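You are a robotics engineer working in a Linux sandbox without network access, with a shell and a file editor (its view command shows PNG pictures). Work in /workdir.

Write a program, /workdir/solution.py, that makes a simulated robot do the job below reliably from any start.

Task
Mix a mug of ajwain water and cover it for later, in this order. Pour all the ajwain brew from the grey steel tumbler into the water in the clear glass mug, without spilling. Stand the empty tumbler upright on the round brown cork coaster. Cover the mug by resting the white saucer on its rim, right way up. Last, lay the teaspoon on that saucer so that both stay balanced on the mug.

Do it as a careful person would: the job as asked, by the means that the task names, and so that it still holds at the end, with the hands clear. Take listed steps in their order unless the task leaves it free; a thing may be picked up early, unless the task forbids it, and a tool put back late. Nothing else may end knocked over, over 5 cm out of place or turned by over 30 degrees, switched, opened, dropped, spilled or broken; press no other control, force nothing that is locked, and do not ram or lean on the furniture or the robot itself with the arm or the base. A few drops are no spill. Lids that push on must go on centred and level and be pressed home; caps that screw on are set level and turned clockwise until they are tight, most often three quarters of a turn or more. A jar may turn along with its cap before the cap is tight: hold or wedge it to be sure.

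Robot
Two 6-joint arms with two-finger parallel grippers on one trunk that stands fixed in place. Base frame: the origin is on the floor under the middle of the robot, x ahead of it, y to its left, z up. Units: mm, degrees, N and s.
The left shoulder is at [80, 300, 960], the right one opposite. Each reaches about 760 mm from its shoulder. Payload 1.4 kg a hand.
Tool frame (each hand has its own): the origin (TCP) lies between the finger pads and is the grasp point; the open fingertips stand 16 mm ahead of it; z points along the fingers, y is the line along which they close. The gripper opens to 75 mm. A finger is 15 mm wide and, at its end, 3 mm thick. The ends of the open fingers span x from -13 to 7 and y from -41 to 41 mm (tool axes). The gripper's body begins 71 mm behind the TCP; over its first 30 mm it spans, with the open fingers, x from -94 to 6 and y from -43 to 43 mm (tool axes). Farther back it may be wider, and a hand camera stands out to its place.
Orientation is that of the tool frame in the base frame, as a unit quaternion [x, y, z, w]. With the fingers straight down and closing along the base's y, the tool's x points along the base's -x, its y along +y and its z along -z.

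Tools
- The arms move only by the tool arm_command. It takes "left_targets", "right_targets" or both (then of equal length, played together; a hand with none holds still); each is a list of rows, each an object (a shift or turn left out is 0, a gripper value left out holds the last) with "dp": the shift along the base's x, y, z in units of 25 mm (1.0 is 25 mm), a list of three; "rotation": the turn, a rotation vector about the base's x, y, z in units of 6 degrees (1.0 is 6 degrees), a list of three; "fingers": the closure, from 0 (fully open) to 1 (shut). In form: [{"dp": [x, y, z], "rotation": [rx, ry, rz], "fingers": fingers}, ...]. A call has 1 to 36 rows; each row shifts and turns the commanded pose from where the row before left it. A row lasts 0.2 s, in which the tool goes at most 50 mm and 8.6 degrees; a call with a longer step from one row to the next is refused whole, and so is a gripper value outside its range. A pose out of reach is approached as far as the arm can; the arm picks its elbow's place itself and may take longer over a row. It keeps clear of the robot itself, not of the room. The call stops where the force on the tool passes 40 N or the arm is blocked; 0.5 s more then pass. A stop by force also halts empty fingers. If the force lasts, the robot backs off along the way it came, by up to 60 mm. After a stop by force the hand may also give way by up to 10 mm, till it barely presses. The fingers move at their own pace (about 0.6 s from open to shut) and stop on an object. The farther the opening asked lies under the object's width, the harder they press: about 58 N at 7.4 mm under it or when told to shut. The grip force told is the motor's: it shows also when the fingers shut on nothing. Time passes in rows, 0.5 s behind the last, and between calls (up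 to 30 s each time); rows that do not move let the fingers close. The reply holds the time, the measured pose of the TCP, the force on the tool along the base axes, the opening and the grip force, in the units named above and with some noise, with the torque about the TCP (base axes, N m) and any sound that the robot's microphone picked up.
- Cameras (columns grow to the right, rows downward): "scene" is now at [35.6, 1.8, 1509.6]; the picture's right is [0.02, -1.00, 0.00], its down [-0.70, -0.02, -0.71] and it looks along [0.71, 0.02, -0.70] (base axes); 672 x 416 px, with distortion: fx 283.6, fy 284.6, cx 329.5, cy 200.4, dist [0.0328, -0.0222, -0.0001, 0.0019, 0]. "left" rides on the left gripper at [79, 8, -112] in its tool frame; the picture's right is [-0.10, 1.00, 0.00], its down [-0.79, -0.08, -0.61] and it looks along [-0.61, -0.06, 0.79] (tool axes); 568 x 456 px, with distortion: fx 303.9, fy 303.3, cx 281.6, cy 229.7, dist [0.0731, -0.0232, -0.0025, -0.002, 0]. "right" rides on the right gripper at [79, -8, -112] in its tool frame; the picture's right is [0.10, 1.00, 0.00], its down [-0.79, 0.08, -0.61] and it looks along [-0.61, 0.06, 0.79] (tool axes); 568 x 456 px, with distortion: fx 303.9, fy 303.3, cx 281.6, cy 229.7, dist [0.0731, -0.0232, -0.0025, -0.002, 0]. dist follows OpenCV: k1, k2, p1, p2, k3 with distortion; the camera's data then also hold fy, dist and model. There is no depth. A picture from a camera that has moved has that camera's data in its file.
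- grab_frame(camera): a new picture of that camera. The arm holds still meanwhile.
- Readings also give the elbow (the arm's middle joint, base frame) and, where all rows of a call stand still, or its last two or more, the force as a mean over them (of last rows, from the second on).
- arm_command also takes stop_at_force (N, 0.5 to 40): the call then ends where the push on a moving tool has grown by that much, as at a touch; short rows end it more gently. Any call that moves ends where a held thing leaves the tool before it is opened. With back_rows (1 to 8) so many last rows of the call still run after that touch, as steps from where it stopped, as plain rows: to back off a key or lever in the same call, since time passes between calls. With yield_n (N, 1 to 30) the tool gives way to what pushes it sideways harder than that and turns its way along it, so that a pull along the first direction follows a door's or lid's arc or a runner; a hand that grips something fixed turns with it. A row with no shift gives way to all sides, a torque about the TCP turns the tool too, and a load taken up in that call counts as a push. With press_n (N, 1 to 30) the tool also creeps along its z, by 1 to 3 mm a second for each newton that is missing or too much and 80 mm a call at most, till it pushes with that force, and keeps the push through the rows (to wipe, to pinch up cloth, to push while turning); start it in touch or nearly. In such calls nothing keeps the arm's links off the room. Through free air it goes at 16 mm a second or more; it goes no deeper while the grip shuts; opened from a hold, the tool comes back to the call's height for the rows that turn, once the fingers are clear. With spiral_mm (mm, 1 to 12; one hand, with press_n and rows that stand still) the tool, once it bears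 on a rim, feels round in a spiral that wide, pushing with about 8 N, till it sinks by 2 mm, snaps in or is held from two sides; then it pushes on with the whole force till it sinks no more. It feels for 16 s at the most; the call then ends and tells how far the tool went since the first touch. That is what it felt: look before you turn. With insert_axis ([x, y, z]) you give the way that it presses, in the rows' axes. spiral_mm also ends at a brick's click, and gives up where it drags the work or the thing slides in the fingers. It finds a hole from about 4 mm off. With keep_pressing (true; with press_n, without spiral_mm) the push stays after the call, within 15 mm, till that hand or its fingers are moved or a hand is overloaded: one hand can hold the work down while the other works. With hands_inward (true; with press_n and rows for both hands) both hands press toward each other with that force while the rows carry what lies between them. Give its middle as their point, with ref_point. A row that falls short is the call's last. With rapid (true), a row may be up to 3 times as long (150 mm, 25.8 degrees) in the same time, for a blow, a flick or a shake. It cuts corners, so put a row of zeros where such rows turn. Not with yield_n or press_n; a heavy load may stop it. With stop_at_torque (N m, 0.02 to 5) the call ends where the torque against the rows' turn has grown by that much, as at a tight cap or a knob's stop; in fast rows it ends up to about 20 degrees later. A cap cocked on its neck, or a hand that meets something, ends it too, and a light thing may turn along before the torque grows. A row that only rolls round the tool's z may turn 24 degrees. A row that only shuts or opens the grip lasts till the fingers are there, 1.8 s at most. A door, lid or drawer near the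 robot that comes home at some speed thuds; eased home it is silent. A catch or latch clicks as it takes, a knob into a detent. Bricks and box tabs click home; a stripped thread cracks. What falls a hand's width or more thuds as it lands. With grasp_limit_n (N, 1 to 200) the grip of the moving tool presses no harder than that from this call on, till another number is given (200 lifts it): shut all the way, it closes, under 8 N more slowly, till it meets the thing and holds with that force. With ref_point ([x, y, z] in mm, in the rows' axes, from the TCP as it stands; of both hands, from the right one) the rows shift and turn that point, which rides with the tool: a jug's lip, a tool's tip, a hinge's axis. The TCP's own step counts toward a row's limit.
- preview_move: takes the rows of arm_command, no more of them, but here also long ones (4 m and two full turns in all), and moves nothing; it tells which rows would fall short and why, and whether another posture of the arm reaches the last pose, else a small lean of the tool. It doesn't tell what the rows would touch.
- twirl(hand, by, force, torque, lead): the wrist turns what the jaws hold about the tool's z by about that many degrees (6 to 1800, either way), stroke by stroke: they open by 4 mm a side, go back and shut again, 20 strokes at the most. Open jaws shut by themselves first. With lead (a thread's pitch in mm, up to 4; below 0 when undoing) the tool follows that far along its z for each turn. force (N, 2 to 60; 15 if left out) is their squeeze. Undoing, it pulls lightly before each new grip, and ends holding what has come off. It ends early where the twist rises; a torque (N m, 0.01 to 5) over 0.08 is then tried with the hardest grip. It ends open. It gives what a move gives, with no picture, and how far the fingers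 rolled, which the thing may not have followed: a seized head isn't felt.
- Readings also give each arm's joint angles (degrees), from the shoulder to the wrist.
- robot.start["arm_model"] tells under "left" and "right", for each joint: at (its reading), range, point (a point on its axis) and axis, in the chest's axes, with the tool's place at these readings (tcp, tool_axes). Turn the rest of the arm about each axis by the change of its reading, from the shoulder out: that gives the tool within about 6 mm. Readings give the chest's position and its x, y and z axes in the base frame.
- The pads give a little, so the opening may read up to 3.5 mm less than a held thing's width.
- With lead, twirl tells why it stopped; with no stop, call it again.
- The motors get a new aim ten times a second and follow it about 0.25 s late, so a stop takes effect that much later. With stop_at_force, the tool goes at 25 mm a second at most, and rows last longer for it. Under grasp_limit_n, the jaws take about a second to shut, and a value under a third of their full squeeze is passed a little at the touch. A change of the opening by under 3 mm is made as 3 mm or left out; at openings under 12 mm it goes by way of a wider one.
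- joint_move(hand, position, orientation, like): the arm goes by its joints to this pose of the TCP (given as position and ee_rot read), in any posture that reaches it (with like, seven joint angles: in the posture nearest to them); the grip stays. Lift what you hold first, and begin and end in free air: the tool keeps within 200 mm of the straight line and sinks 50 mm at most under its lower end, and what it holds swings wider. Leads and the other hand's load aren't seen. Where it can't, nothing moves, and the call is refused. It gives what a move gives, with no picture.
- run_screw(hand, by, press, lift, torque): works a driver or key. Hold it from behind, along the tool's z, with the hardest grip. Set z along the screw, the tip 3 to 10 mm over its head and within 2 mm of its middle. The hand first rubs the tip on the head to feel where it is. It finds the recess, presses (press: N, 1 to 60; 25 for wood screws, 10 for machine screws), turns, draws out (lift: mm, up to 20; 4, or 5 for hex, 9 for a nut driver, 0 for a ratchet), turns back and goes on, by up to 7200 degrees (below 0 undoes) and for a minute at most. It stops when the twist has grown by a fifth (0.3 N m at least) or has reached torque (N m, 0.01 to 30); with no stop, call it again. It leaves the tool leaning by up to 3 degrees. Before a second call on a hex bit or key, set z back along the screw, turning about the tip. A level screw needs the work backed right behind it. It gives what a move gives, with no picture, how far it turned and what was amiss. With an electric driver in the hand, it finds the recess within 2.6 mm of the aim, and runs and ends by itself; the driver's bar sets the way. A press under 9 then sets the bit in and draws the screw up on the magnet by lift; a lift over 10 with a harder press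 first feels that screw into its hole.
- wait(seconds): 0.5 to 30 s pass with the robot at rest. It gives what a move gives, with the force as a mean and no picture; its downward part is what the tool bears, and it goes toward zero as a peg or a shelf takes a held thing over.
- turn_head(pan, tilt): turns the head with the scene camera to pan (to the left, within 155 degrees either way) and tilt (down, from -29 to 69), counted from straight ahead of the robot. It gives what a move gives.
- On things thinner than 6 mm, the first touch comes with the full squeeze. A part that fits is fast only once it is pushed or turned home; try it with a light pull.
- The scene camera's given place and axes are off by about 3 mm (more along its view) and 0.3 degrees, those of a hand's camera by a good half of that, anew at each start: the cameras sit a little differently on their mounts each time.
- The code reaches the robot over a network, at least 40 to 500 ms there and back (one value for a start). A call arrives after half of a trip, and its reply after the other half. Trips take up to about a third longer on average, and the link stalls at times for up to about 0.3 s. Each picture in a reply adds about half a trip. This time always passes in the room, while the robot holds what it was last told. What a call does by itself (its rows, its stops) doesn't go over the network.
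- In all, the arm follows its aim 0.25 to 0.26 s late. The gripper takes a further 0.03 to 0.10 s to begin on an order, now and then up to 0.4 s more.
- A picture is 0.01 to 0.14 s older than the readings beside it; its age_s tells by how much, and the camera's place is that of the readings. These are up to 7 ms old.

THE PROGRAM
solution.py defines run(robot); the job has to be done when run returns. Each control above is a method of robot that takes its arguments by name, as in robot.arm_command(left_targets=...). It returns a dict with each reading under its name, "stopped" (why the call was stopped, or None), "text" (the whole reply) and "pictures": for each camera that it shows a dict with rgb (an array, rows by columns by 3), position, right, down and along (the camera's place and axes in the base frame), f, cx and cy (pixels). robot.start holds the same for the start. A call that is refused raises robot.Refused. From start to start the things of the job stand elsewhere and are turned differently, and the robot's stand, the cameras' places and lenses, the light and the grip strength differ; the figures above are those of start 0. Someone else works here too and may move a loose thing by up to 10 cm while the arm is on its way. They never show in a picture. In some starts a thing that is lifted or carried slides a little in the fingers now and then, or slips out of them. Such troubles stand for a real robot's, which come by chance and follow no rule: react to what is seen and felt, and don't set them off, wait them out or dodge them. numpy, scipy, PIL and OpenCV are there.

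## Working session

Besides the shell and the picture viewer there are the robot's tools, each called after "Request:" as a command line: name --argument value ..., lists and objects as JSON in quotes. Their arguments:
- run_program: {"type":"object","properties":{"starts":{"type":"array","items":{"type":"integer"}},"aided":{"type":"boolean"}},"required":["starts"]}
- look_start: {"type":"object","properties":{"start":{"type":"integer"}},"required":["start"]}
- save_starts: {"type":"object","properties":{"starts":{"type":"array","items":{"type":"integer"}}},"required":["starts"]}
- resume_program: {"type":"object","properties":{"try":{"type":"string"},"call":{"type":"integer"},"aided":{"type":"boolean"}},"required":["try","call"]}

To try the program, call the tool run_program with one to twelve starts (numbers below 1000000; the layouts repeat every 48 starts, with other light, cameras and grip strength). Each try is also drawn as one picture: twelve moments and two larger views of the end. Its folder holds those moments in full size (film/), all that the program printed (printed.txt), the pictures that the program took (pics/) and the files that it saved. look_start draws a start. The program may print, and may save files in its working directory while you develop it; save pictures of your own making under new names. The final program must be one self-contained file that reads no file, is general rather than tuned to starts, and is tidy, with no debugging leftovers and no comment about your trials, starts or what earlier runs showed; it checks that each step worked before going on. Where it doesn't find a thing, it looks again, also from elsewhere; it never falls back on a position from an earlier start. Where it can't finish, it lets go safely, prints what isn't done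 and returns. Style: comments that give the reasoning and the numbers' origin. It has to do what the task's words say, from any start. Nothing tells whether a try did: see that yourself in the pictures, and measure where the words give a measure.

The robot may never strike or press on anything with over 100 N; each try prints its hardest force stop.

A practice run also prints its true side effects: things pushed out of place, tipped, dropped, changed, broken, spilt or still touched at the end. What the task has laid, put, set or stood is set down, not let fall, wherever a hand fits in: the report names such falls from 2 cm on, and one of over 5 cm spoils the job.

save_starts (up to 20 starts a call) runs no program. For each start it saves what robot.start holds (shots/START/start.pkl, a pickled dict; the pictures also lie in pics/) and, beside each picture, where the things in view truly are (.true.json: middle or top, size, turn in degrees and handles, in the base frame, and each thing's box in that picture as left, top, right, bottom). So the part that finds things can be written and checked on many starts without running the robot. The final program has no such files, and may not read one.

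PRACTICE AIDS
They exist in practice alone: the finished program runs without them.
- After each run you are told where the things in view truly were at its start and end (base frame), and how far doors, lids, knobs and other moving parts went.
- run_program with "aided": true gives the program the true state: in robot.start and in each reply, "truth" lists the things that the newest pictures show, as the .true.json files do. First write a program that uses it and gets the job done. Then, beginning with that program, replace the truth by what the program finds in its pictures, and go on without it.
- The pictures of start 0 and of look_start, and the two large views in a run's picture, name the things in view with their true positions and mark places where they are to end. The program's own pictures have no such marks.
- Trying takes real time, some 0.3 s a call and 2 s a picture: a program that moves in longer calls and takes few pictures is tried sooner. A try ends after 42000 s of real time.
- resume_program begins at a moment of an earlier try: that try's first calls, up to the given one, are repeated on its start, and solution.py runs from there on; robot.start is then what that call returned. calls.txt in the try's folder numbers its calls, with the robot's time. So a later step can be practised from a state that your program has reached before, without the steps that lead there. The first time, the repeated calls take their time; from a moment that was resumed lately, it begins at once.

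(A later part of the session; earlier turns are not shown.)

Request:
run_program --starts '[287,288,289,290,291,292,293,294,295,296,297,298]'

```text
start 287: the program ran to its end; ended at 1053 s after 417 calls; force stops 0; side effects: steel tumbler tipped; picture: runs/051_start287/film.png
truly, at the start (base frame, mm): steel tumbler middle [453.0, 62.0, 957.0], turned 3.0 degrees; glass mug middle [681.0, -19.0, 955.0], turned 163.0 degrees; coaster middle [677.0, 246.0, 913.0], turned -163.0 degrees; saucer middle [668.0, -257.0, 920.0], turned -85.0 degrees; rim of the glass mug top [695.0, -23.0, 1000.0], turned -29.0 degrees; teaspoon middle [415.0, -160.0, 918.0], turned 78.0 degrees; kitchen scale tare button middle [628.0, 409.0, 929.0], slid to -0.0 (shut 0.0, open 2.0)
truly, at the end (base frame, mm): steel tumbler middle [495.0, 126.0, 943.0], turned -33.0 degrees; glass mug middle [681.0, -18.0, 955.0], turned 163.0 degrees; coaster middle [677.0, 246.0, 913.0], turned -163.0 degrees; saucer middle [668.0, -257.0, 920.0], turned -85.0 degrees; rim of the glass mug top [695.0, -23.0, 1000.0], turned -29.0 degrees; teaspoon middle [415.0, -160.0, 918.0], turned 78.0 degrees; kitchen scale tare button middle [628.0, 409.0, 929.0], slid to -0.0 (shut 0.0, open 2.0)
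truly, parts that move: kitchen scale tare button slides from 0 (shut) to 2 (open) mm: -0 at the start, -0 to -0 on the way, -0 at the end; grinder dial turns from 0 (shut) to 144 (open) degrees: 0 at the start, 0 to 0 on the way, 0 at the end; kettle switch turns from 0 (shut) to 14 (open) degrees: 0 at the start, 0 to 0 on the way, 0 at the end; kettle lid turns from 0 (shut) to 82 (open) degrees: -0 at the start, -0 to -0 on the way, -0 at the end; top drawer slides from 0 (shut) to 475 (open) mm: 0 at the start, 0 to 0 on the way, 0 at the end; left counter cupboard door turns from 0 (shut) to 108 (open) degrees: 0 at the start, 0 to 0 on the way, 0 at the end; narrow unit drawer slides from 0 (shut) to 475 (open) mm: 0 at the start, 0 to 0 on the way, 0 at the end
Trouble: cannot find the tumbler.
Trouble: cannot find the tumbler.
Trouble: cannot find the tumbler.
Trouble: cannot find the tumbler.
Trouble: cannot find the tumbler.
Trouble: cannot find the tumbler.
Trouble: cannot find the tumbler.
Cannot go on: 7 attempts have failed. Not done or not confirmed: stand the tumbler on the coaster; cover the mug with the saucer; lay the teaspoon on the saucer.

start 288: the program ran to its end; ended at 380 s after 172 calls; force stops 0; side effects: none; picture: runs/051_start288/film.png
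truly, at the start (base frame, mm): steel tumbler middle [496.0, 105.0, 957.0], turned -104.0 degrees; glass mug middle [638.0, -82.0, 955.0], turned 169.0 degrees; coaster middle [643.0, 210.0, 913.0], turned -127.0 degrees; saucer middle [598.0, -252.0, 920.0], turned -147.0 degrees; rim of the glass mug top [653.0, -85.0, 1000.0], turned -23.0 degrees; teaspoon middle [401.0, -230.0, 918.0], turned 153.0 degrees; kitchen scale tare button middle [628.0, 409.0, 929.0], slid to -0.0 (shut 0.0, open 2.0)
truly, at the end (base frame, mm): steel tumbler middle [646.0, 211.0, 963.0], turned -106.0 degrees; glass mug middle [639.0, -82.0, 955.0], turned 170.0 degrees; coaster middle [643.0, 210.0, 913.0], turned -127.0 degrees; saucer middle [651.0, -83.0, 1008.0], turned -155.0 degrees; rim of the glass mug top [654.0, -85.0, 1000.0], turned -22.0 degrees; teaspoon middle [650.0, -82.0, 1023.0], turned -160.0 degrees; kitchen scale tare button middle [628.0, 409.0, 929.0], slid to -0.0 (shut 0.0, open 2.0)
truly, parts that move: kitchen scale tare button slides from 0 (shut) to 2 (open) mm: -0 at the start, -0 to -0 on the way, -0 at the end; grinder dial turns from 0 (shut) to 144 (open) degrees: 0 at the start, 0 to 0 on the way, 0 at the end; kettle switch turns from 0 (shut) to 14 (open) degrees: 0 at the start, 0 to 0 on the way, 0 at the end; top drawer slides from 0 (shut) to 475 (open) mm: 0 at the start, 0 to 0 on the way, 0 at the end; kettle lid turns from 0 (shut) to 82 (open) degrees: -0 at the start, -0 to -0 on the way, -0 at the end; timer dial turns from 0 (shut) to 355 (open) degrees: 0 at the start, 0 to 0 on the way, 0 at the end; narrow unit drawer slides from 0 (shut) to 475 (open) mm: 0 at the start, 0 to 0 on the way, 0 at the end; right counter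 cupboard door turns from 0 (shut) to 108 (open) degrees: 0 at the start, 0 to 0 on the way, 0 at the end
Done.

start 289: the program ran to its end; ended at 336 s after 152 calls; force stops 0; side effects: none; picture: runs/051_start289/film.png
truly, at the start (base frame, mm): steel tumbler middle [575.0, 161.0, 957.0], turned 64.0 degrees; glass mug middle [635.0, -100.0, 955.0], turned 0.0 degrees; coaster middle [614.0, 31.0, 913.0], turned 25.0 degrees; saucer middle [700.0, -259.0, 920.0], turned 120.0 degrees; rim of the glass mug top [620.0, -100.0, 1000.0], turned 168.0 degrees; teaspoon middle [470.0, -80.0, 918.0], turned 120.0 degrees; right counter cupboard door middle [424.0, -359.0, 511.0], turned to 0.0 degrees (shut 0.0, open 108.0); top drawer middle [622.0, 540.0, 779.0], slid to 0.0 (shut 0.0, open 475.0)
truly, at the end (base frame, mm): steel tumbler middle [615.0, 33.0, 963.0], turned 7.0 degrees; glass mug middle [635.0, -100.0, 955.0], turned 0.0 degrees; coaster middle [614.0, 31.0, 913.0], turned 25.0 degrees; saucer middle [618.0, -99.0, 1008.0], turned 137.0 degrees; rim of the glass mug top [620.0, -100.0, 1000.0], turned 168.0 degrees; teaspoon middle [636.0, -112.0, 1019.0], turned 144.0 degrees
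truly, parts that move: right counter cupboard door turns from 0 (shut) to 108 (open) degrees: 0 at the start, 0 to 0 on the way, 0 at the end; top drawer slides from 0 (shut) to 475 (open) mm: 0 at the start, 0 to 0 on the way, 0 at the end; grinder dial turns from 0 (shut) to 144 (open) degrees: 0 at the start, 0 to 0 on the way, 0 at the end; kettle switch turns from 0 (shut) to 14 (open) degrees: 0 at the start, 0 to 0 on the way, 0 at the end; kitchen scale tare button slides from 0 (shut) to 2 (open) mm: -0 at the start, -0 to -0 on the way, -0 at the end; kettle lid turns from 0 (shut) to 82 (open) degrees: -0 at the start, -0 to -0 on the way, -0 at the end; left counter cupboard door turns from 0 (shut) to 108 (open) degrees: 0 at the start, 0 to 0 on the way, 0 at the end
Done.

start 290: the program ran to its end; ended at 330 s after 146 calls; force stops 0; side effects: none; picture: runs/051_start290/film.png
truly, at the start (base frame, mm): steel tumbler middle [456.0, 103.0, 957.0], turned -33.0 degrees; glass mug middle [614.0, 52.0, 955.0], turned 166.0 degrees; coaster middle [687.0, 206.0, 913.0], turned -61.0 degrees; saucer middle [633.0, -233.0, 920.0], turned 139.0 degrees; rim of the glass mug top [629.0, 48.0, 1000.0], turned -26.0 degrees; teaspoon middle [377.0, -146.0, 918.0], turned -58.0 degrees; narrow unit drawer middle [574.0, -610.0, 781.0], slid to 0.0 (shut 0.0, open 475.0)
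truly, at the end (base frame, mm): steel tumbler middle [688.0, 207.0, 963.0], turned -21.0 degrees; glass mug middle [614.0, 52.0, 955.0], turned 166.0 degrees; coaster middle [687.0, 206.0, 913.0], turned -61.0 degrees; saucer middle [628.0, 48.0, 1008.0], turned 163.0 degrees; rim of the glass mug top [629.0, 48.0, 1000.0], turned -26.0 degrees; teaspoon middle [609.0, 58.0, 1020.0], turned -24.0 degrees; kitchen scale tare button middle [628.0, 509.0, 929.0], slid to -0.0 (shut 0.0, open 2.0)
truly, parts that move: narrow unit drawer slides from 0 (shut) to 475 (open) mm: 0 at the start, 0 to 0 on the way, 0 at the end; kitchen scale tare button slides from 0 (shut) to 2 (open) mm: -0 at the start, -0 to -0 on the way, -0 at the end; grinder dial turns from 0 (shut) to 144 (open) degrees: 0 at the start, 0 to 0 on the way, 0 at the end; kettle switch turns from 0 (shut) to 14 (open) degrees: 0 at the start, 0 to 0 on the way, 0 at the end; kettle lid turns from 0 (shut) to 82 (open) degrees: -0 at the start, -0 to -0 on the way, -0 at the end; induction plate heat dial turns from 210 (shut) to 0 (open) degrees: 210 at the start, 210 to 210 on the way, 210 at the end; right counter cupboard door turns from 0 (shut) to 108 (open) degrees: 0 at the start, 0 to 0 on the way, 0 at the end
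Done.

start 291: the program ran to its end; ended at 322 s after 140 calls; force stops 0; side effects: none; picture: runs/051_start291/film.png
truly, at the start (base frame, mm): steel tumbler middle [408.0, 154.0, 957.0], turned -113.0 degrees; glass mug middle [680.0, 27.0, 955.0], turned 13.0 degrees; coaster middle [606.0, 144.0, 913.0], turned 85.0 degrees; saucer middle [595.0, -201.0, 920.0], turned -140.0 degrees; rim of the glass mug top [665.0, 24.0, 1000.0], turned -179.0 degrees; teaspoon middle [395.0, -204.0, 918.0], turned 5.0 degrees; kitchen scale tare button middle [628.0, 409.0, 929.0], slid to -0.0 (shut 0.0, open 2.0)
truly, at the end (base frame, mm): steel tumbler middle [612.0, 145.0, 963.0], turned -106.0 degrees; glass mug middle [680.0, 27.0, 955.0], turned 13.0 degrees; coaster middle [606.0, 144.0, 913.0], turned 85.0 degrees; saucer middle [665.0, 26.0, 1008.0], turned -119.0 degrees; rim of the glass mug top [666.0, 23.0, 1000.0], turned -179.0 degrees; teaspoon middle [649.0, 14.0, 1020.0], turned 27.0 degrees; kitchen scale tare button middle [628.0, 409.0, 929.0], slid to -0.0 (shut 0.0, open 2.0)
truly, parts that move: kitchen scale tare button slides from 0 (shut) to 2 (open) mm: -0 at the start, -0 to -0 on the way, -0 at the end; grinder dial turns from 0 (shut) to 144 (open) degrees: 0 at the start, 0 to 0 on the way, 0 at the end; kettle switch turns from 0 (shut) to 14 (open) degrees: 0 at the start, 0 to 0 on the way, 0 at the end; kettle lid turns from 0 (shut) to 82 (open) degrees: -0 at the start, -0 to -0 on the way, -0 at the end; top drawer slides from 0 (shut) to 475 (open) mm: 0 at the start, 0 to 0 on the way, 0 at the end; left counter cupboard door turns from 0 (shut) to 108 (open) degrees: 0 at the start, 0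 to 0 on the way, 0 at the end; right counter cupboard door turns from 0 (shut) to 108 (open) degrees: 0 at the start, 0 to 0 on the way, 0 at the end
Done.

start 292: the program ran to its end; ended at 374 s after 156 calls; force stops 0; side effects: none; picture: runs/051_start292/film.png
truly, at the start (base frame, mm): steel tumbler middle [428.0, 152.0, 957.0], turned 125.0 degrees; glass mug middle [655.0, -23.0, 955.0], turned 28.0 degrees; coaster middle [664.0, 216.0, 913.0], turned 126.0 degrees; saucer middle [607.0, -266.0, 920.0], turned -125.0 degrees; rim of the glass mug top [642.0, -30.0, 1000.0], turned -164.0 degrees; teaspoon middle [431.0, -40.0, 918.0], turned -24.0 degrees; kitchen scale tare button middle [628.0, 409.0, 929.0], slid to -0.0 (shut 0.0, open 2.0)
truly, at the end (base frame, mm): steel tumbler middle [666.0, 216.0, 963.0], turned 139.0 degrees; glass mug middle [655.0, -23.0, 955.0], turned 28.0 degrees; coaster middle [664.0, 216.0, 913.0], turned 126.0 degrees; saucer middle [644.0, -29.0, 1008.0], turned -107.0 degrees; rim of the glass mug top [642.0, -30.0, 1000.0], turned -164.0 degrees; teaspoon middle [632.0, -36.0, 1021.0], turned 25.0 degrees; kitchen scale tare button middle [628.0, 409.0, 929.0], slid to -0.0 (shut 0.0, open 2.0)
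truly, parts that move: kitchen scale tare button slides from 0 (shut) to 2 (open) mm: -0 at the start, -0 to -0 on the way, -0 at the end; grinder dial turns from 0 (shut) to 144 (open) degrees: 0 at the start, 0 to 0 on the way, 0 at the end; kettle switch turns from 0 (shut) to 14 (open) degrees: 0 at the start, 0 to 0 on the way, 0 at the end; top drawer slides from 0 (shut) to 475 (open) mm: 0 at the start, 0 to 0 on the way, 0 at the end; kettle lid turns from 0 (shut) to 82 (open) degrees: -0 at the start, -0 to -0 on the way, -0 at the end; left counter cupboard door turns from 0 (shut) to 108 (open) degrees: 0 at the start, 0 to 0 on the way, 0 at the end; narrow unit drawer slides from 0 (shut) to 475 (open) mm: 0 at the start, 0 to 0 on the way, 0 at the end
Done.

start 293: the program ran to its end; ended at 341 s after 145 calls; force stops 0; side effects: none; picture: runs/051_start293/film.png
truly, at the start (base frame, mm): steel tumbler middle [515.0, 276.0, 957.0], turned -23.0 degrees; glass mug middle [539.0, 17.0, 955.0], turned -169.0 degrees; coaster middle [689.0, 156.0, 913.0], turned -38.0 degrees; saucer middle [644.0, -175.0, 920.0], turned 154.0 degrees; rim of the glass mug top [554.0, 20.0, 1000.0], turned -1.0 degrees; teaspoon middle [387.0, -122.0, 918.0], turned -179.0 degrees; narrow unit drawer middle [574.0, -610.0, 781.0], slid to 0.0 (shut 0.0, open 475.0)
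truly, at the end (base frame, mm): steel tumbler middle [692.0, 155.0, 963.0], turned -32.0 degrees; glass mug middle [540.0, 17.0, 955.0], turned -170.0 degrees; coaster middle [689.0, 156.0, 913.0], turned -38.0 degrees; saucer middle [555.0, 20.0, 1008.0], turned 174.0 degrees; rim of the glass mug top [554.0, 20.0, 1000.0], turned -2.0 degrees; teaspoon middle [550.0, 16.0, 1022.0], turned -147.0 degrees; kitchen scale tare button middle [628.0, 509.0, 929.0], slid to -0.0 (shut 0.0, open 2.0)
truly, parts that move: narrow unit drawer slides from 0 (shut) to 475 (open) mm: 0 at the start, 0 to 0 on the way, 0 at the end; kitchen scale tare button slides from 0 (shut) to 2 (open) mm: -0 at the start, -0 to -0 on the way, -0 at the end; grinder dial turns from 0 (shut) to 144 (open) degrees: 0 at the start, 0 to 0 on the way, 0 at the end; kettle switch turns from 0 (shut) to 14 (open) degrees: 0 at the start, 0 to 0 on the way, 0 at the end; kettle lid turns from 0 (shut) to 82 (open) degrees: -0 at the start, -0 to -0 on the way, -0 at the end; right counter cupboard door turns from 0 (shut) to 108 (open) degrees: 0 at the start, 0 to 0 on the way, 0 at the end; induction plate heat dial turns from 210 (shut) to 0 (open) degrees: 210 at the start, 210 to 210 on the way, 210 at the end
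Done.

start 294: the program ran to its end; ended at 394 s after 147 calls; force stops 0; side effects: none; picture: runs/051_start294/film.png
truly, at the start (base frame, mm): steel tumbler middle [616.0, -77.0, 957.0], turned 101.0 degrees; glass mug middle [680.0, -205.0, 955.0], turned -107.0 degrees; coaster middle [754.0, -43.0, 913.0], turned -179.0 degrees; saucer middle [684.0, -387.0, 920.0], turned 16.0 degrees; rim of the glass mug top [685.0, -191.0, 1000.0], turned 61.0 degrees; teaspoon middle [427.0, -268.0, 918.0], turned -105.0 degrees; top drawer middle [622.0, 440.0, 779.0], slid to 0.0 (shut 0.0, open 475.0); kitchen scale tare button middle [678.0, 259.0, 929.0], slid to -0.0 (shut 0.0, open 2.0); right counter cupboard door middle [424.0, -459.0, 511.0], turned to 0.0 degrees (shut 0.0, open 108.0); second drawer middle [622.0, 440.0, 635.0], slid to 0.0 (shut 0.0, open 475.0)
truly, at the end (base frame, mm): steel tumbler middle [748.0, -45.0, 963.0], turned 116.0 degrees; glass mug middle [681.0, -205.0, 955.0], turned -107.0 degrees; coaster middle [754.0, -43.0, 913.0], turned -179.0 degrees; saucer middle [686.0, -189.0, 1008.0], turned 35.0 degrees; rim of the glass mug top [685.0, -191.0, 1000.0], turned 61.0 degrees; teaspoon middle [689.0, -187.0, 1022.0], turned -168.0 degrees
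truly, parts that move: top drawer slides from 0 (shut) to 475 (open) mm: 0 at the start, 0 to 0 on the way, 0 at the end; kitchen scale tare button slides from 0 (shut) to 2 (open) mm: -0 at the start, -0 to -0 on the way, -0 at the end; right counter cupboard door turns from 0 (shut) to 108 (open) degrees: 0 at the start, 0 to 0 on the way, 0 at the end; second drawer slides from 0 (shut) to 475 (open) mm: 0 at the start, 0 to 0 on the way, 0 at the end; grinder dial turns from 0 (shut) to 144 (open) degrees: 0 at the start, 0 to 0 on the way, 0 at the end; kettle switch turns from 0 (shut) to 14 (open) degrees: 0 at the start, 0 to 0 on the way, 0 at the end; kettle lid turns from 0 (shut) to 82 (open) degrees: -0 at the start, -0 to -0 on the way, -0 at the end; timer dial turns from 0 (shut) to 355 (open) degrees: 0 at the start, 0 to 0 on the way, 0 at the end
Done.

start 295: the program ran to its end; ended at 998 s after 336 calls; force stops 0; side effects: steel tumbler tipped; spilled 42 ml or g; something was spilt; picture: runs/051_start295/film.png
truly, at the start (base frame, mm): steel tumbler middle [486.0, -29.0, 957.0], turned -5.0 degrees; glass mug middle [669.0, -124.0, 955.0], turned 155.0 degrees; coaster middle [670.0, 22.0, 913.0], turned 107.0 degrees; saucer middle [702.0, -365.0, 920.0], turned 71.0 degrees; rim of the glass mug top [683.0, -130.0, 1000.0], turned -37.0 degrees; teaspoon middle [506.0, -356.0, 918.0], turned 46.0 degrees; kitchen scale tare button middle [628.0, 309.0, 929.0], slid to -0.0 (shut 0.0, open 2.0); top drawer middle [572.0, 490.0, 779.0], slid to 0.0 (shut 0.0, open 475.0); kitchen scale middle [710.0, 370.0, 919.0], turned -86.0 degrees
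truly, at the end (base frame, mm): steel tumbler middle [698.0, 41.0, 947.0], turned -63.0 degrees; glass mug middle [671.0, -124.0, 955.0], turned 157.0 degrees; coaster middle [671.0, 22.0, 913.0], turned 107.0 degrees; saucer middle [702.0, -365.0, 920.0], turned 71.0 degrees; rim of the glass mug top [685.0, -129.0, 1000.0], turned -35.0 degrees; teaspoon middle [506.0, -356.0, 918.0], turned 46.0 degrees; top drawer middle [572.0, 490.0, 779.0], slid to 0.0 (shut 0.0, open 475.0)
truly, parts that move: kitchen scale tare button slides from 0 (shut) to 2 (open) mm: -0 at the start, -0 to -0 on the way, -0 at the end; top drawer slides from 0 (shut) to 475 (open) mm: 0 at the start, 0 to 0 on the way, 0 at the end; grinder dial turns from 0 (shut) to 144 (open) degrees: 0 at the start, 0 to 0 on the way, 0 at the end; kettle switch turns from 0 (shut) to 14 (open) degrees: 0 at the start, 0 to 0 on the way, 0 at the end; kettle lid turns from 0 (shut) to 82 (open) degrees: -0 at the start, -0 to -0 on the way, -0 at the end; second drawer slides from 0 (shut) to 475 (open) mm: 0 at the start, 0 to 0 on the way, 0 at the end
Trouble: the tumbler does not come down.
Trouble: the brew has not been seen to go into the mug.
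Trouble: the tumbler does not come down.
Trouble: the tumbler does not come down.
Trouble: the tumbler does not come down.
Trouble: neither arm can take the tumbler to its place.
Trouble: cannot find the tumbler.
Trouble: cannot find the tumbler.
Trouble: cannot find the tumbler.
Cannot go on: 7 attempts have failed. Not done or not confirmed: stand the tumbler on the coaster; cover the mug with the saucer; lay the teaspoon on the saucer.

start 296: the program ran to its end; ended at 408 s after 175 calls; force stops 0; side effects: none; picture: runs/051_start296/film.png
truly, at the start (base frame, mm): steel tumbler middle [510.0, 129.0, 957.0], turned 6.0 degrees; glass mug middle [473.0, -16.0, 955.0], turned 77.0 degrees; coaster middle [653.0, 157.0, 913.0], turned 40.0 degrees; saucer middle [626.0, -236.0, 920.0], turned -55.0 degrees; rim of the glass mug top [470.0, -31.0, 1000.0], turned -115.0 degrees; teaspoon middle [434.0, -175.0, 918.0], turned 141.0 degrees; kitchen scale tare button middle [628.0, 409.0, 929.0], slid to -0.0 (shut 0.0, open 2.0); kitchen scale middle [710.0, 470.0, 919.0], turned -86.0 degrees
truly, at the end (base frame, mm): steel tumbler middle [656.0, 159.0, 963.0], turned 13.0 degrees; glass mug middle [473.0, -16.0, 955.0], turned 77.0 degrees; coaster middle [653.0, 157.0, 913.0], turned 40.0 degrees; saucer middle [469.0, -32.0, 1008.0], turned -49.0 degrees; rim of the glass mug top [470.0, -31.0, 1000.0], turned -115.0 degrees; teaspoon middle [472.0, -27.0, 1022.0], turned -151.0 degrees; kitchen scale tare button middle [628.0, 409.0, 929.0], slid to -0.0 (shut 0.0, open 2.0); top drawer middle [572.0, 590.0, 779.0], slid to 0.0 (shut 0.0, open 475.0)
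truly, parts that move: kitchen scale tare button slides from 0 (shut) to 2 (open) mm: -0 at the start, -0 to -0 on the way, -0 at the end; grinder dial turns from 0 (shut) to 144 (open) degrees: 0 at the start, 0 to 0 on the way, 0 at the end; top drawer slides from 0 (shut) to 475 (open) mm: 0 at the start, 0 to 0 on the way, 0 at the end; kettle switch turns from 0 (shut) to 14 (open) degrees: 0 at the start, 0 to 0 on the way, 0 at the end; kettle lid turns from 0 (shut) to 82 (open) degrees: -0 at the start, -0 to -0 on the way, -0 at the end; right counter cupboard door turns from 0 (shut) to 108 (open) degrees: 0 at the start, 0 to 0 on the way, 0 at the end
Done.

start 297: the program ran to its end; ended at 382 s after 156 calls; force stops 0; side effects: none; picture: runs/051_start297/film.png
truly, at the start (base frame, mm): steel tumbler middle [488.0, 124.0, 957.0], turned 9.0 degrees; glass mug middle [615.0, -48.0, 955.0], turned 100.0 degrees; coaster middle [717.0, 264.0, 913.0], turned -173.0 degrees; saucer middle [704.0, -244.0, 920.0], turned -28.0 degrees; rim of the glass mug top [618.0, -63.0, 1000.0], turned -92.0 degrees; teaspoon middle [502.0, -109.0, 918.0], turned 69.0 degrees; right counter cupboard door middle [424.0, -259.0, 511.0], turned to 0.0 degrees (shut 0.0, open 108.0); kitchen scale tare button middle [678.0, 459.0, 929.0], slid to -0.0 (shut 0.0, open 2.0); left counter cupboard door middle [424.0, 139.0, 511.0], turned to 0.0 degrees (shut 0.0, open 108.0)
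truly, at the end (base frame, mm): steel tumbler middle [719.0, 265.0, 963.0], turned 32.0 degrees; glass mug middle [615.0, -48.0, 955.0], turned 100.0 degrees; coaster middle [717.0, 264.0, 913.0], turned -173.0 degrees; saucer middle [617.0, -64.0, 1008.0], turned -10.0 degrees; rim of the glass mug top [618.0, -63.0, 1000.0], turned -92.0 degrees; teaspoon middle [604.0, -69.0, 1021.0], turned 22.0 degrees
truly, parts that move: right counter cupboard door turns from 0 (shut) to 108 (open) degrees: 0 at the start, 0 to 0 on the way, 0 at the end; kitchen scale tare button slides from 0 (shut) to 2 (open) mm: -0 at the start, -0 to -0 on the way, -0 at the end; left counter cupboard door turns from 0 (shut) to 108 (open) degrees: 0 at the start, 0 to 0 on the way, 0 at the end; grinder dial turns from 0 (shut) to 144 (open) degrees: 0 at the start, 0 to 0 on the way, 0 at the end; kettle switch turns from 0 (shut) to 14 (open) degrees: 0 at the start, 0 to 0 on the way, 0 at the end; kettle lid turns from 0 (shut) to 82 (open) degrees: -0 at the start, -0 to -0 on the way, -0 at the end; narrow unit drawer slides from 0 (shut) to 475 (open) mm: 0 at the start, 0 to 0 on the way, 0 at the end
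Done.

start 298: the program ran to its end; ended at 321 s after 149 calls; force stops 0; side effects: none; picture: runs/051_start298/film.png
truly, at the start (base frame, mm): steel tumbler middle [526.0, 229.0, 957.0], turned 98.0 degrees; glass mug middle [563.0, -86.0, 955.0], turned 116.0 degrees; coaster middle [551.0, 88.0, 913.0], turned 31.0 degrees; saucer middle [547.0, -300.0, 920.0], turned -4.0 degrees; rim of the glass mug top [570.0, -99.0, 1000.0], turned -76.0 degrees; teaspoon middle [417.0, -65.0, 918.0], turned -96.0 degrees; kitchen scale tare button middle [628.0, 409.0, 929.0], slid to -0.0 (shut 0.0, open 2.0)
truly, at the end (base frame, mm): steel tumbler middle [554.0, 88.0, 963.0], turned 82.0 degrees; glass mug middle [564.0, -86.0, 955.0], turned 116.0 degrees; coaster middle [551.0, 88.0, 913.0], turned 31.0 degrees; saucer middle [571.0, -99.0, 1008.0], turned 17.0 degrees; rim of the glass mug top [570.0, -99.0, 1000.0], turned -76.0 degrees; teaspoon middle [578.0, -93.0, 1022.0], turned -162.0 degrees; kitchen scale tare button middle [628.0, 409.0, 929.0], slid to -0.0 (shut 0.0, open 2.0)
truly, parts that move: kitchen scale tare button slides from 0 (shut) to 2 (open) mm: -0 at the start, -0 to -0 on the way, -0 at the end; grinder dial turns from 0 (shut) to 144 (open) degrees: 0 at the start, 0 to 0 on the way, 0 at the end; kettle switch turns from 0 (shut) to 14 (open) degrees: 0 at the start, 0 to 0 on the way, 0 at the end; kettle lid turns from 0 (shut) to 82 (open) degrees: -0 at the start, -0 to -0 on the way, -0 at the end; top drawer slides from 0 (shut) to 475 (open) mm: 0 at the start, 0 to 0 on the way, 0 at the end; right counter cupboard door turns from 0 (shut) to 108 (open) degrees: 0 at the start, 0 to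 0 on the way, 0 at the end; narrow unit drawer slides from 0 (shut) to 475 (open) mm: 0 at the start, 0 to 0 on the way, 0 at the end; left counter cupboard door turns from 0 (shut) to 108 (open) degrees: 0 at the start, 0 to 0 on the way, 0 at the end
Done.
```

```bash
cd /workdir; sed -n '/^fetch tumbler/,/^Trouble/p' runs/051_start287/dev.txt | cut -c1-140 | head -70
```

```text
fetch tumbler 97.79781847925004 47.79781847925004 False
PICK tumbler right 0
     #34 scene coa+ tum+
     #35 right coa+ tum+ mug+
     #37 scene sau+ coa+ mug+  find-tum?
     #38 right tum+ mug+
 111 #40 line    r err [-0.2  0.3 -1.8 -0.3  0.2  0.1] w 74.9 | est [446.1  60.  956.5] 0 | 
 111 #40 settle  r err [-0.2  0.3 -1.8 -0.3  0.2  0.1] w 74.9 | est [446.1  60.  956.5] 0 | 
 113 #41 jaws0   r  w 66.0 | est [446.1  60.  956.5] 0 | 
 115 #42 line    r err [ 0.8  0.3  0.4  0.  -0.1 -0. ] w 66.0 | est [447.   60.8 985.8] 0 | 
     #43 grip  tum w66.0 [-1. -0. -3.  0. -1. -0.] d9 h30 p29 lean 1
fetch tumbler 71.95542950801259 0 False
fetch tumbler 71.95542950801259 52.11053640330591 False
     #45 grip  tum w66.0 [-1.  1.  0. -0. -0. -0.] d9 h29 p29 lean 1
     #46 scene sau+ coa+  find-mug?
     #47 right coa+ tum+ mug+ d[-1.6  0.5 -3.1  0.2 -1.2 -0.7]
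 124 #48 line    r err [-0.  -0.7 -0.3 -0.1 -0.1 -0.2] w 66.0 | est [ 510.9    3.8 1018.9] 0 | 
water -0.06 -0.09
     #51 right tum+0.72  find-mug? d[-1.6  0.4 -3.2  0.3 -1.4 -0.7]
     #52 grip  tum w66.0 [-0. -0.  0.  0. -0. -0.] d9 h29 p30 lean 45
     #54 grip  tum w66.0 [-0. -0.  0.  0. -1. -0.] d8 h29 p31 lean 59
     #56 grip  tum w66.0 [-0.  0. -0.  0.  1. -0.] d9 h29 p30 lean 83
     #58 grip  tum w65.8 [ 0. -0. -0.  0. -0. -0.] d9 h29 p30 lean 106
     #64 grip  tum w65.8 [ 1. -1.  0.  0. -0.  0.] d9 h29 p30 lean 0
water -0.04 -0.19
fetch tumbler inf 0 False
fetch tumbler 0.028209077150523853 0.0 True
     #67 grip  tum w65.5 [-0.  0.  1. -0.  0.  0.] d9 h29 p29 lean 1
 186 #68 line    r err [ 1.7  2.1  2.2  0.5 -0.3 -0.1] w 65.5 | est [502.    2.  983.7] 1 | 
SET tumbler [500.3   0.  910. ] lean 0 pitch 29
 188 #69 line    r err [-0.7  0.3 -3.1 -0.1  0.1 -0.2] w 65.5 | est [499.4   0.3 968.8] 2 | 
 188 #69 settle  r err [-0.7  0.3 -3.1 -0.1  0.1 -0.2] w 65.5 | est [499.4   0.3 968.8] 2 | 
 195 #73 jaws75  r  w 74.9 | est [499.5  -0.2 956.5] 0 | 
 197 #74 line    r err [-0.9 -0.2 -2.5 -0.2  0.2  0.4] w 74.9 | est [499.5  -0.2 956.5] 0 | 
 200 #75 line    r err [-0.5 -1.1 -1.2 -0.3  0.3  0. ] w 74.9 | est [499.5  -0.2 956.5] 0 | 
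fetch tumbler 0.0 0.0 False
PICK tumbler left 0
     #80 scene sau+ tum+ mug+ tea+
     #81 left  sau+ tum+ mug+ tea+
     #83 scene sau+ coa+0.75 mug+ tea+  find-tum?
     #84 left  sau+ tum+ mug+0.68
 230 #86 line    l err [ 0.2  0.8 -0.9  0.1  0.2 -0.1] w 74.9 | est [498.9  -0.9 956.4] 0 | 
 230 #86 settle  l err [ 0.2  0.8 -0.9  0.1  0.2 -0.1] w 74.9 | est [498.9  -0.9 956.4] 0 | 
 232 #87 jaws0   l  w 67.2 | est [498.9  -0.9 956.4] 0 | 
 235 #88 line    l err [ 0.1 -0.5 -1.  -0.1 -0.2  0.1] w 64.1 | est [500.1  -0.8 985.1] 0 | 
     #89 grip  tum w64.1 [ 9. -1. -8.  0. 25. -0.] d18 h48 p3 lean 25
fetch tumbler 62.4 0 False
fetch tumbler 9.849783369572256 0.0 True
     #91 grip  tum w64.1 [-0.  0. -1. -0. -1. -0.] d19 h47 p4 lean 1
 259 #92 line    l err [ 1.4  0.2 -0.6  0.2 -0.1  0.1] w 64.1 | est [411.7   0.2 980.9] 0 | 
SET tumbler [410.3   0.  910. ] lean 0 pitch 4
 260 #93 line    l err [-0.1 -0.7  0.   0.1  0.1  0.1] w 64.1 | est [410.1  -0.8 971.4] 2 | 
 260 #93 settle  l err [-0.1 -0.7  0.   0.1  0.1  0.1] w 64.1 | est [410.1  -0.8 971.4] 2 | 
 267 #97 jaws75  l  w 74.9 | est [410.8  -2.6 956.5] 0 | 
 269 #98 line    l err [ 0.7  0.4 -1.5  0.3 -0.   0.1] w 74.9 | est [410.8  -2.6 956.5] 0 | 
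 272 #99 line    l err [-0.   1.2 -0.   0.2 -0.   0.1] w 74.9 | est [410.8  -2.6 956.5] 0 | 
fetch tumbler 0.0 0.0 False
PICK tumbler left 0
 275 #100 jaws75  l  w 74.9 | est [410.8  -2.6 956.5] 0 | 
     #102 scene sau+ tum+ mug+ tea+
     #103 left  sau+ tum+ mug+ tea+
     #105 scene sau+ coa+ mug+ tea+  find-tum?
     #106 left  sau+ tum- find-tum? mug-
     #108 right coa+ tum- find-tum? mug+
     #110 right coa+ tum- find-tum? mug+
     #115 scene sau+ coa+ tum- find-tum? mug+ tea+
     #117 scene sau+ coa+ tum- find-tum? mug+ tea+
     #119 scene sau+ coa+ tum- find-tum? mug+ tea+
     #121 scene sau+ coa+ tum- find-tum? mug+ tea+
     #123 scene sau+ coa+ tum- find-tum? mug+ tea+
```

```bash
cd /workdir; sed -n '/^fetch tumbler/,$p' runs/051_start295/dev.txt | cut -c1-140 | head -75
```

```text
fetch tumbler 13.76132157317867 10.322398055017967 False
PICK tumbler right 0
     #32 scene coa+ tum+
     #33 right coa+ tum+ mug-
     #35 scene sau+ coa+ mug+  find-tum?
     #36 right coa+ tum+ mug+
 103 #39 line    r err [-1.2 -0.9 -1.9  0.1  0.2  0. ] w 75.0 | est [480.9 -27.7 956.6] 0 | 
 104 #40 settle  r err [ 0.7  0.5 -0.1 -0.   0.1 -0. ] w 75.0 | est [480.9 -27.7 956.6] 0 | 
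 106 #41 jaws0   r  w 66.2 | est [480.9 -27.7 956.6] 0 | 
 108 #42 line    r err [ 0.  -0.8  0.8  0.2 -0.3  0. ] w 64.5 | est [481.1 -27.7 986.5] 0 | 
     #43 grip  tum w64.5 [ 14.   0. -19.  -0.   3.   0.] d31 h38 p25 lean 3
fetch tumbler 286.3796086309772 0 False
fetch tumbler -2.4831070100522936 10.395668709799871 True
     #45 grip  tum w64.5 [-0. -0.  0. -0.  0. -0.] d31 h38 p25 lean 1
 118 #46 line    r err [ 2.6  1.3  3.6  0.7 -1.  -0.4] w 64.6 | est [476.5 -28.6 984.8] 1 | 
SET tumbler [474.1 -30.  910. ] lean 0 pitch 25
 119 #47 line    r err [ 3.   3.4 12.1  1.2 -1.8 -0.1] w 64.5 | est [476.8 -26.5 982.9] 4 | 
 127 #52 settle  r err [ 1.8  2.2 11.9  1.2 -1.6  0.1] w 64.5 | est [475.6 -27.8 982.7] 4 | 
 143 #57 line    r err [ 0.7  0.3 -4.6  0.1  0.3 -0.1] w 64.5 | est [474.7 -29.7 977. ] 0 | 
Trouble: the tumbler does not come down.
fetch tumbler 278.8899889618644 0 False
fetch tumbler 278.8899889618644 10.373673827378166 False
     #59 grip  tum w64.5 [-0. -0.  0. -0. -0. -0.] d31 h38 p25 lean 1
     #60 scene sau+  find-mug?
     #61 right coa- tum- mug+
 164 #62 line    r err [ 2.2  0.7  1.5  0.4 -0.4 -0.1] w 64.5 | est [ 545.   -27.  1020.9] 1 | 
water -0.06 -0.15
     #65 right tum-  find-mug?
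     #66 grip  tum w64.3 LOST d31 h38 p25 lean 45
     #68 grip  tum w64.3 LOST d31 h38 p25 lean 59
     #70 grip  tum w64.3 [ 0. -0.  0. -0. -0. -0.] d30 h38 p25 lean 83
     #72 grip  tum w64.3 [-0. -0. -0. -0.  0.  0.] d31 h38 p25 lean 105
     #78 grip  tum w64.3 [ 0.  0. -0.  0.  0.  0.] d31 h38 p25 lean 0
water -0.06 -0.14
Trouble: the brew has not been seen to go into the mug.
CALIBRATE left
     #82 left  sau+ tum- mug-
     #83 scene sau+
     #85 left  coa+ mug+0.68
     #87 scene sau+
fetch tumbler 263.4736915696363 0 False
fetch tumbler 263.4736915696363 5.396495203189593 False
     #89 grip  tum w64.3 [ 0.  0. -1.  0.  0.  0.] d32 h38 p25 lean 0
     #90 scene sau+  find-mug?
     #91 right coa- tum- mug+
 275 #92 line    r err [-0.5 -0.8 -0.9 -0.2  0.3 -0.1] w 64.3 | est [ 542.5  -28.7 1018.7] 0 | 
water -0.05 -0.14
     #95 right tum-  find-mug?
     #96 grip  tum w64.3 LOST d32 h38 p25 lean 45
     #98 grip  tum w64.3 LOST d32 h38 p25 lean 60
     #100 grip  tum w64.3 [ 0. -0.  0. -0.  0. -0.] d32 h38 p25 lean 83
     #102 grip  tum w64.3 [ 0. -0.  0. -0.  0. -0.] d32 h38 p25 lean 105
     #108 grip  tum w64.3 [ 0.  0. -0.  0.  0.  0.] d32 h38 p25 lean 0
water -0.06 -0.13
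fetch tumbler 7.44539604246561 0 False
     #111 grip  tum w64.3 LOST d32 h38 p25 lean 2
     #112 scene sau+  find-coa?
     #113 right coa- find-coa? tum-
     #115 left  coa+ tum- mug+0.73
 362 #117 line    r err [-0.1 -0.1  1.3  0.1 -0.  -0. ] w 64.3 | est [610.7   8.3 990.7] 2 | 
SET tumbler [664.2  23.9 916.8] lean 2 pitch 23
 367 #118 line    r err [ 0.8  1.4  3.8  0.4  0.  -0.1] w 64.3 | est [663.3  24.9 982.3] 3 | 
 367 #118 settle  r err [ 0.8  1.4  3.8  0.4  0.  -0.1] w 64.3 | est [663.3  24.9 982.3] 3 | 
 380 #123 line    r err [-1.  -0.4 -9.  -0.4  1.2  0.1] w 64.2 | est [661.8  23.  979.7] 1 | 
Trouble: the tumbler does not come down.
fetch tumbler 28.097351969593408 0 False
     #125 grip  tum w64.2 LOST d32 h38 p25 lean 3
     #126 scene sau+  find-coa?
     #127 right coa- find-coa? tum-
     #129 left  sau+ coa+ tum- mug+
 402 #131 line    r err [-0.1  0.1 -1.9 -0.   0.1 -0.2] w 64.2 | est [609.3   8.2 992.5] 4 | 
SET tumbler [664.3  24.  923.8] lean 4 pitch 21
 407 #132 line    r err [ 2.   1.1  2.8  0.1 -0.3  0.1] w 64.2 | est [662.9  24.  988.1] 6 | 
 407 #132 settle  r err [ 2.   1.1  2.8  0.1 -0.3  0.1] w 64.2 | est [662.9  24.  988.1] 6 | 
 417 #137 line    r err [ -0.3   0.1 -13.3  -0.7   1.    0.1] w 64.2 | est [660.9  23.2 982.3] 3 | 
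```

```bash
cd /workdir; ls; ls runs | tail -15; wc -l src/*.py; cat dev/mk.sh dev/final.sh
```

```text
dev
pics
runs
shots
solution.py
src
src_v1
src_v10
src_v11
src_v12
src_v13
src_v14
src_v15
src_v16
src_v2
src_v3
src_v4
src_v5
src_v6
src_v7
src_v8
src_v9
start0
049_start285
049_start286
050_start279
051_start287
051_start288
051_start289
051_start290
051_start291
051_start292
051_start293
051_start294
051_start295
051_start296
051_start297
051_start298
  257 src/p1.py
  485 src/p2.py
  258 src/p3.py
  733 src/p4.py
 1733 total
cd /workdir; cat src/p1.py src/p2.py src/p3.py src/p4.py dev/wrap.py dev/wrap2.py > solution.py; python -c "import ast;ast.parse(open('solution.py').read())"
cd /workdir; cat src/p1.py src/p2.py src/p3.py src/p4.py | grep -v '# DEV$' > solution.py; python -c "import ast;ast.parse(open('solution.py').read())"; awk 'length>120{print FILENAME": "FNR": "length}' solution.py; python -m pyflakes solution.py 2>/dev/null; wc -l solution.py
```

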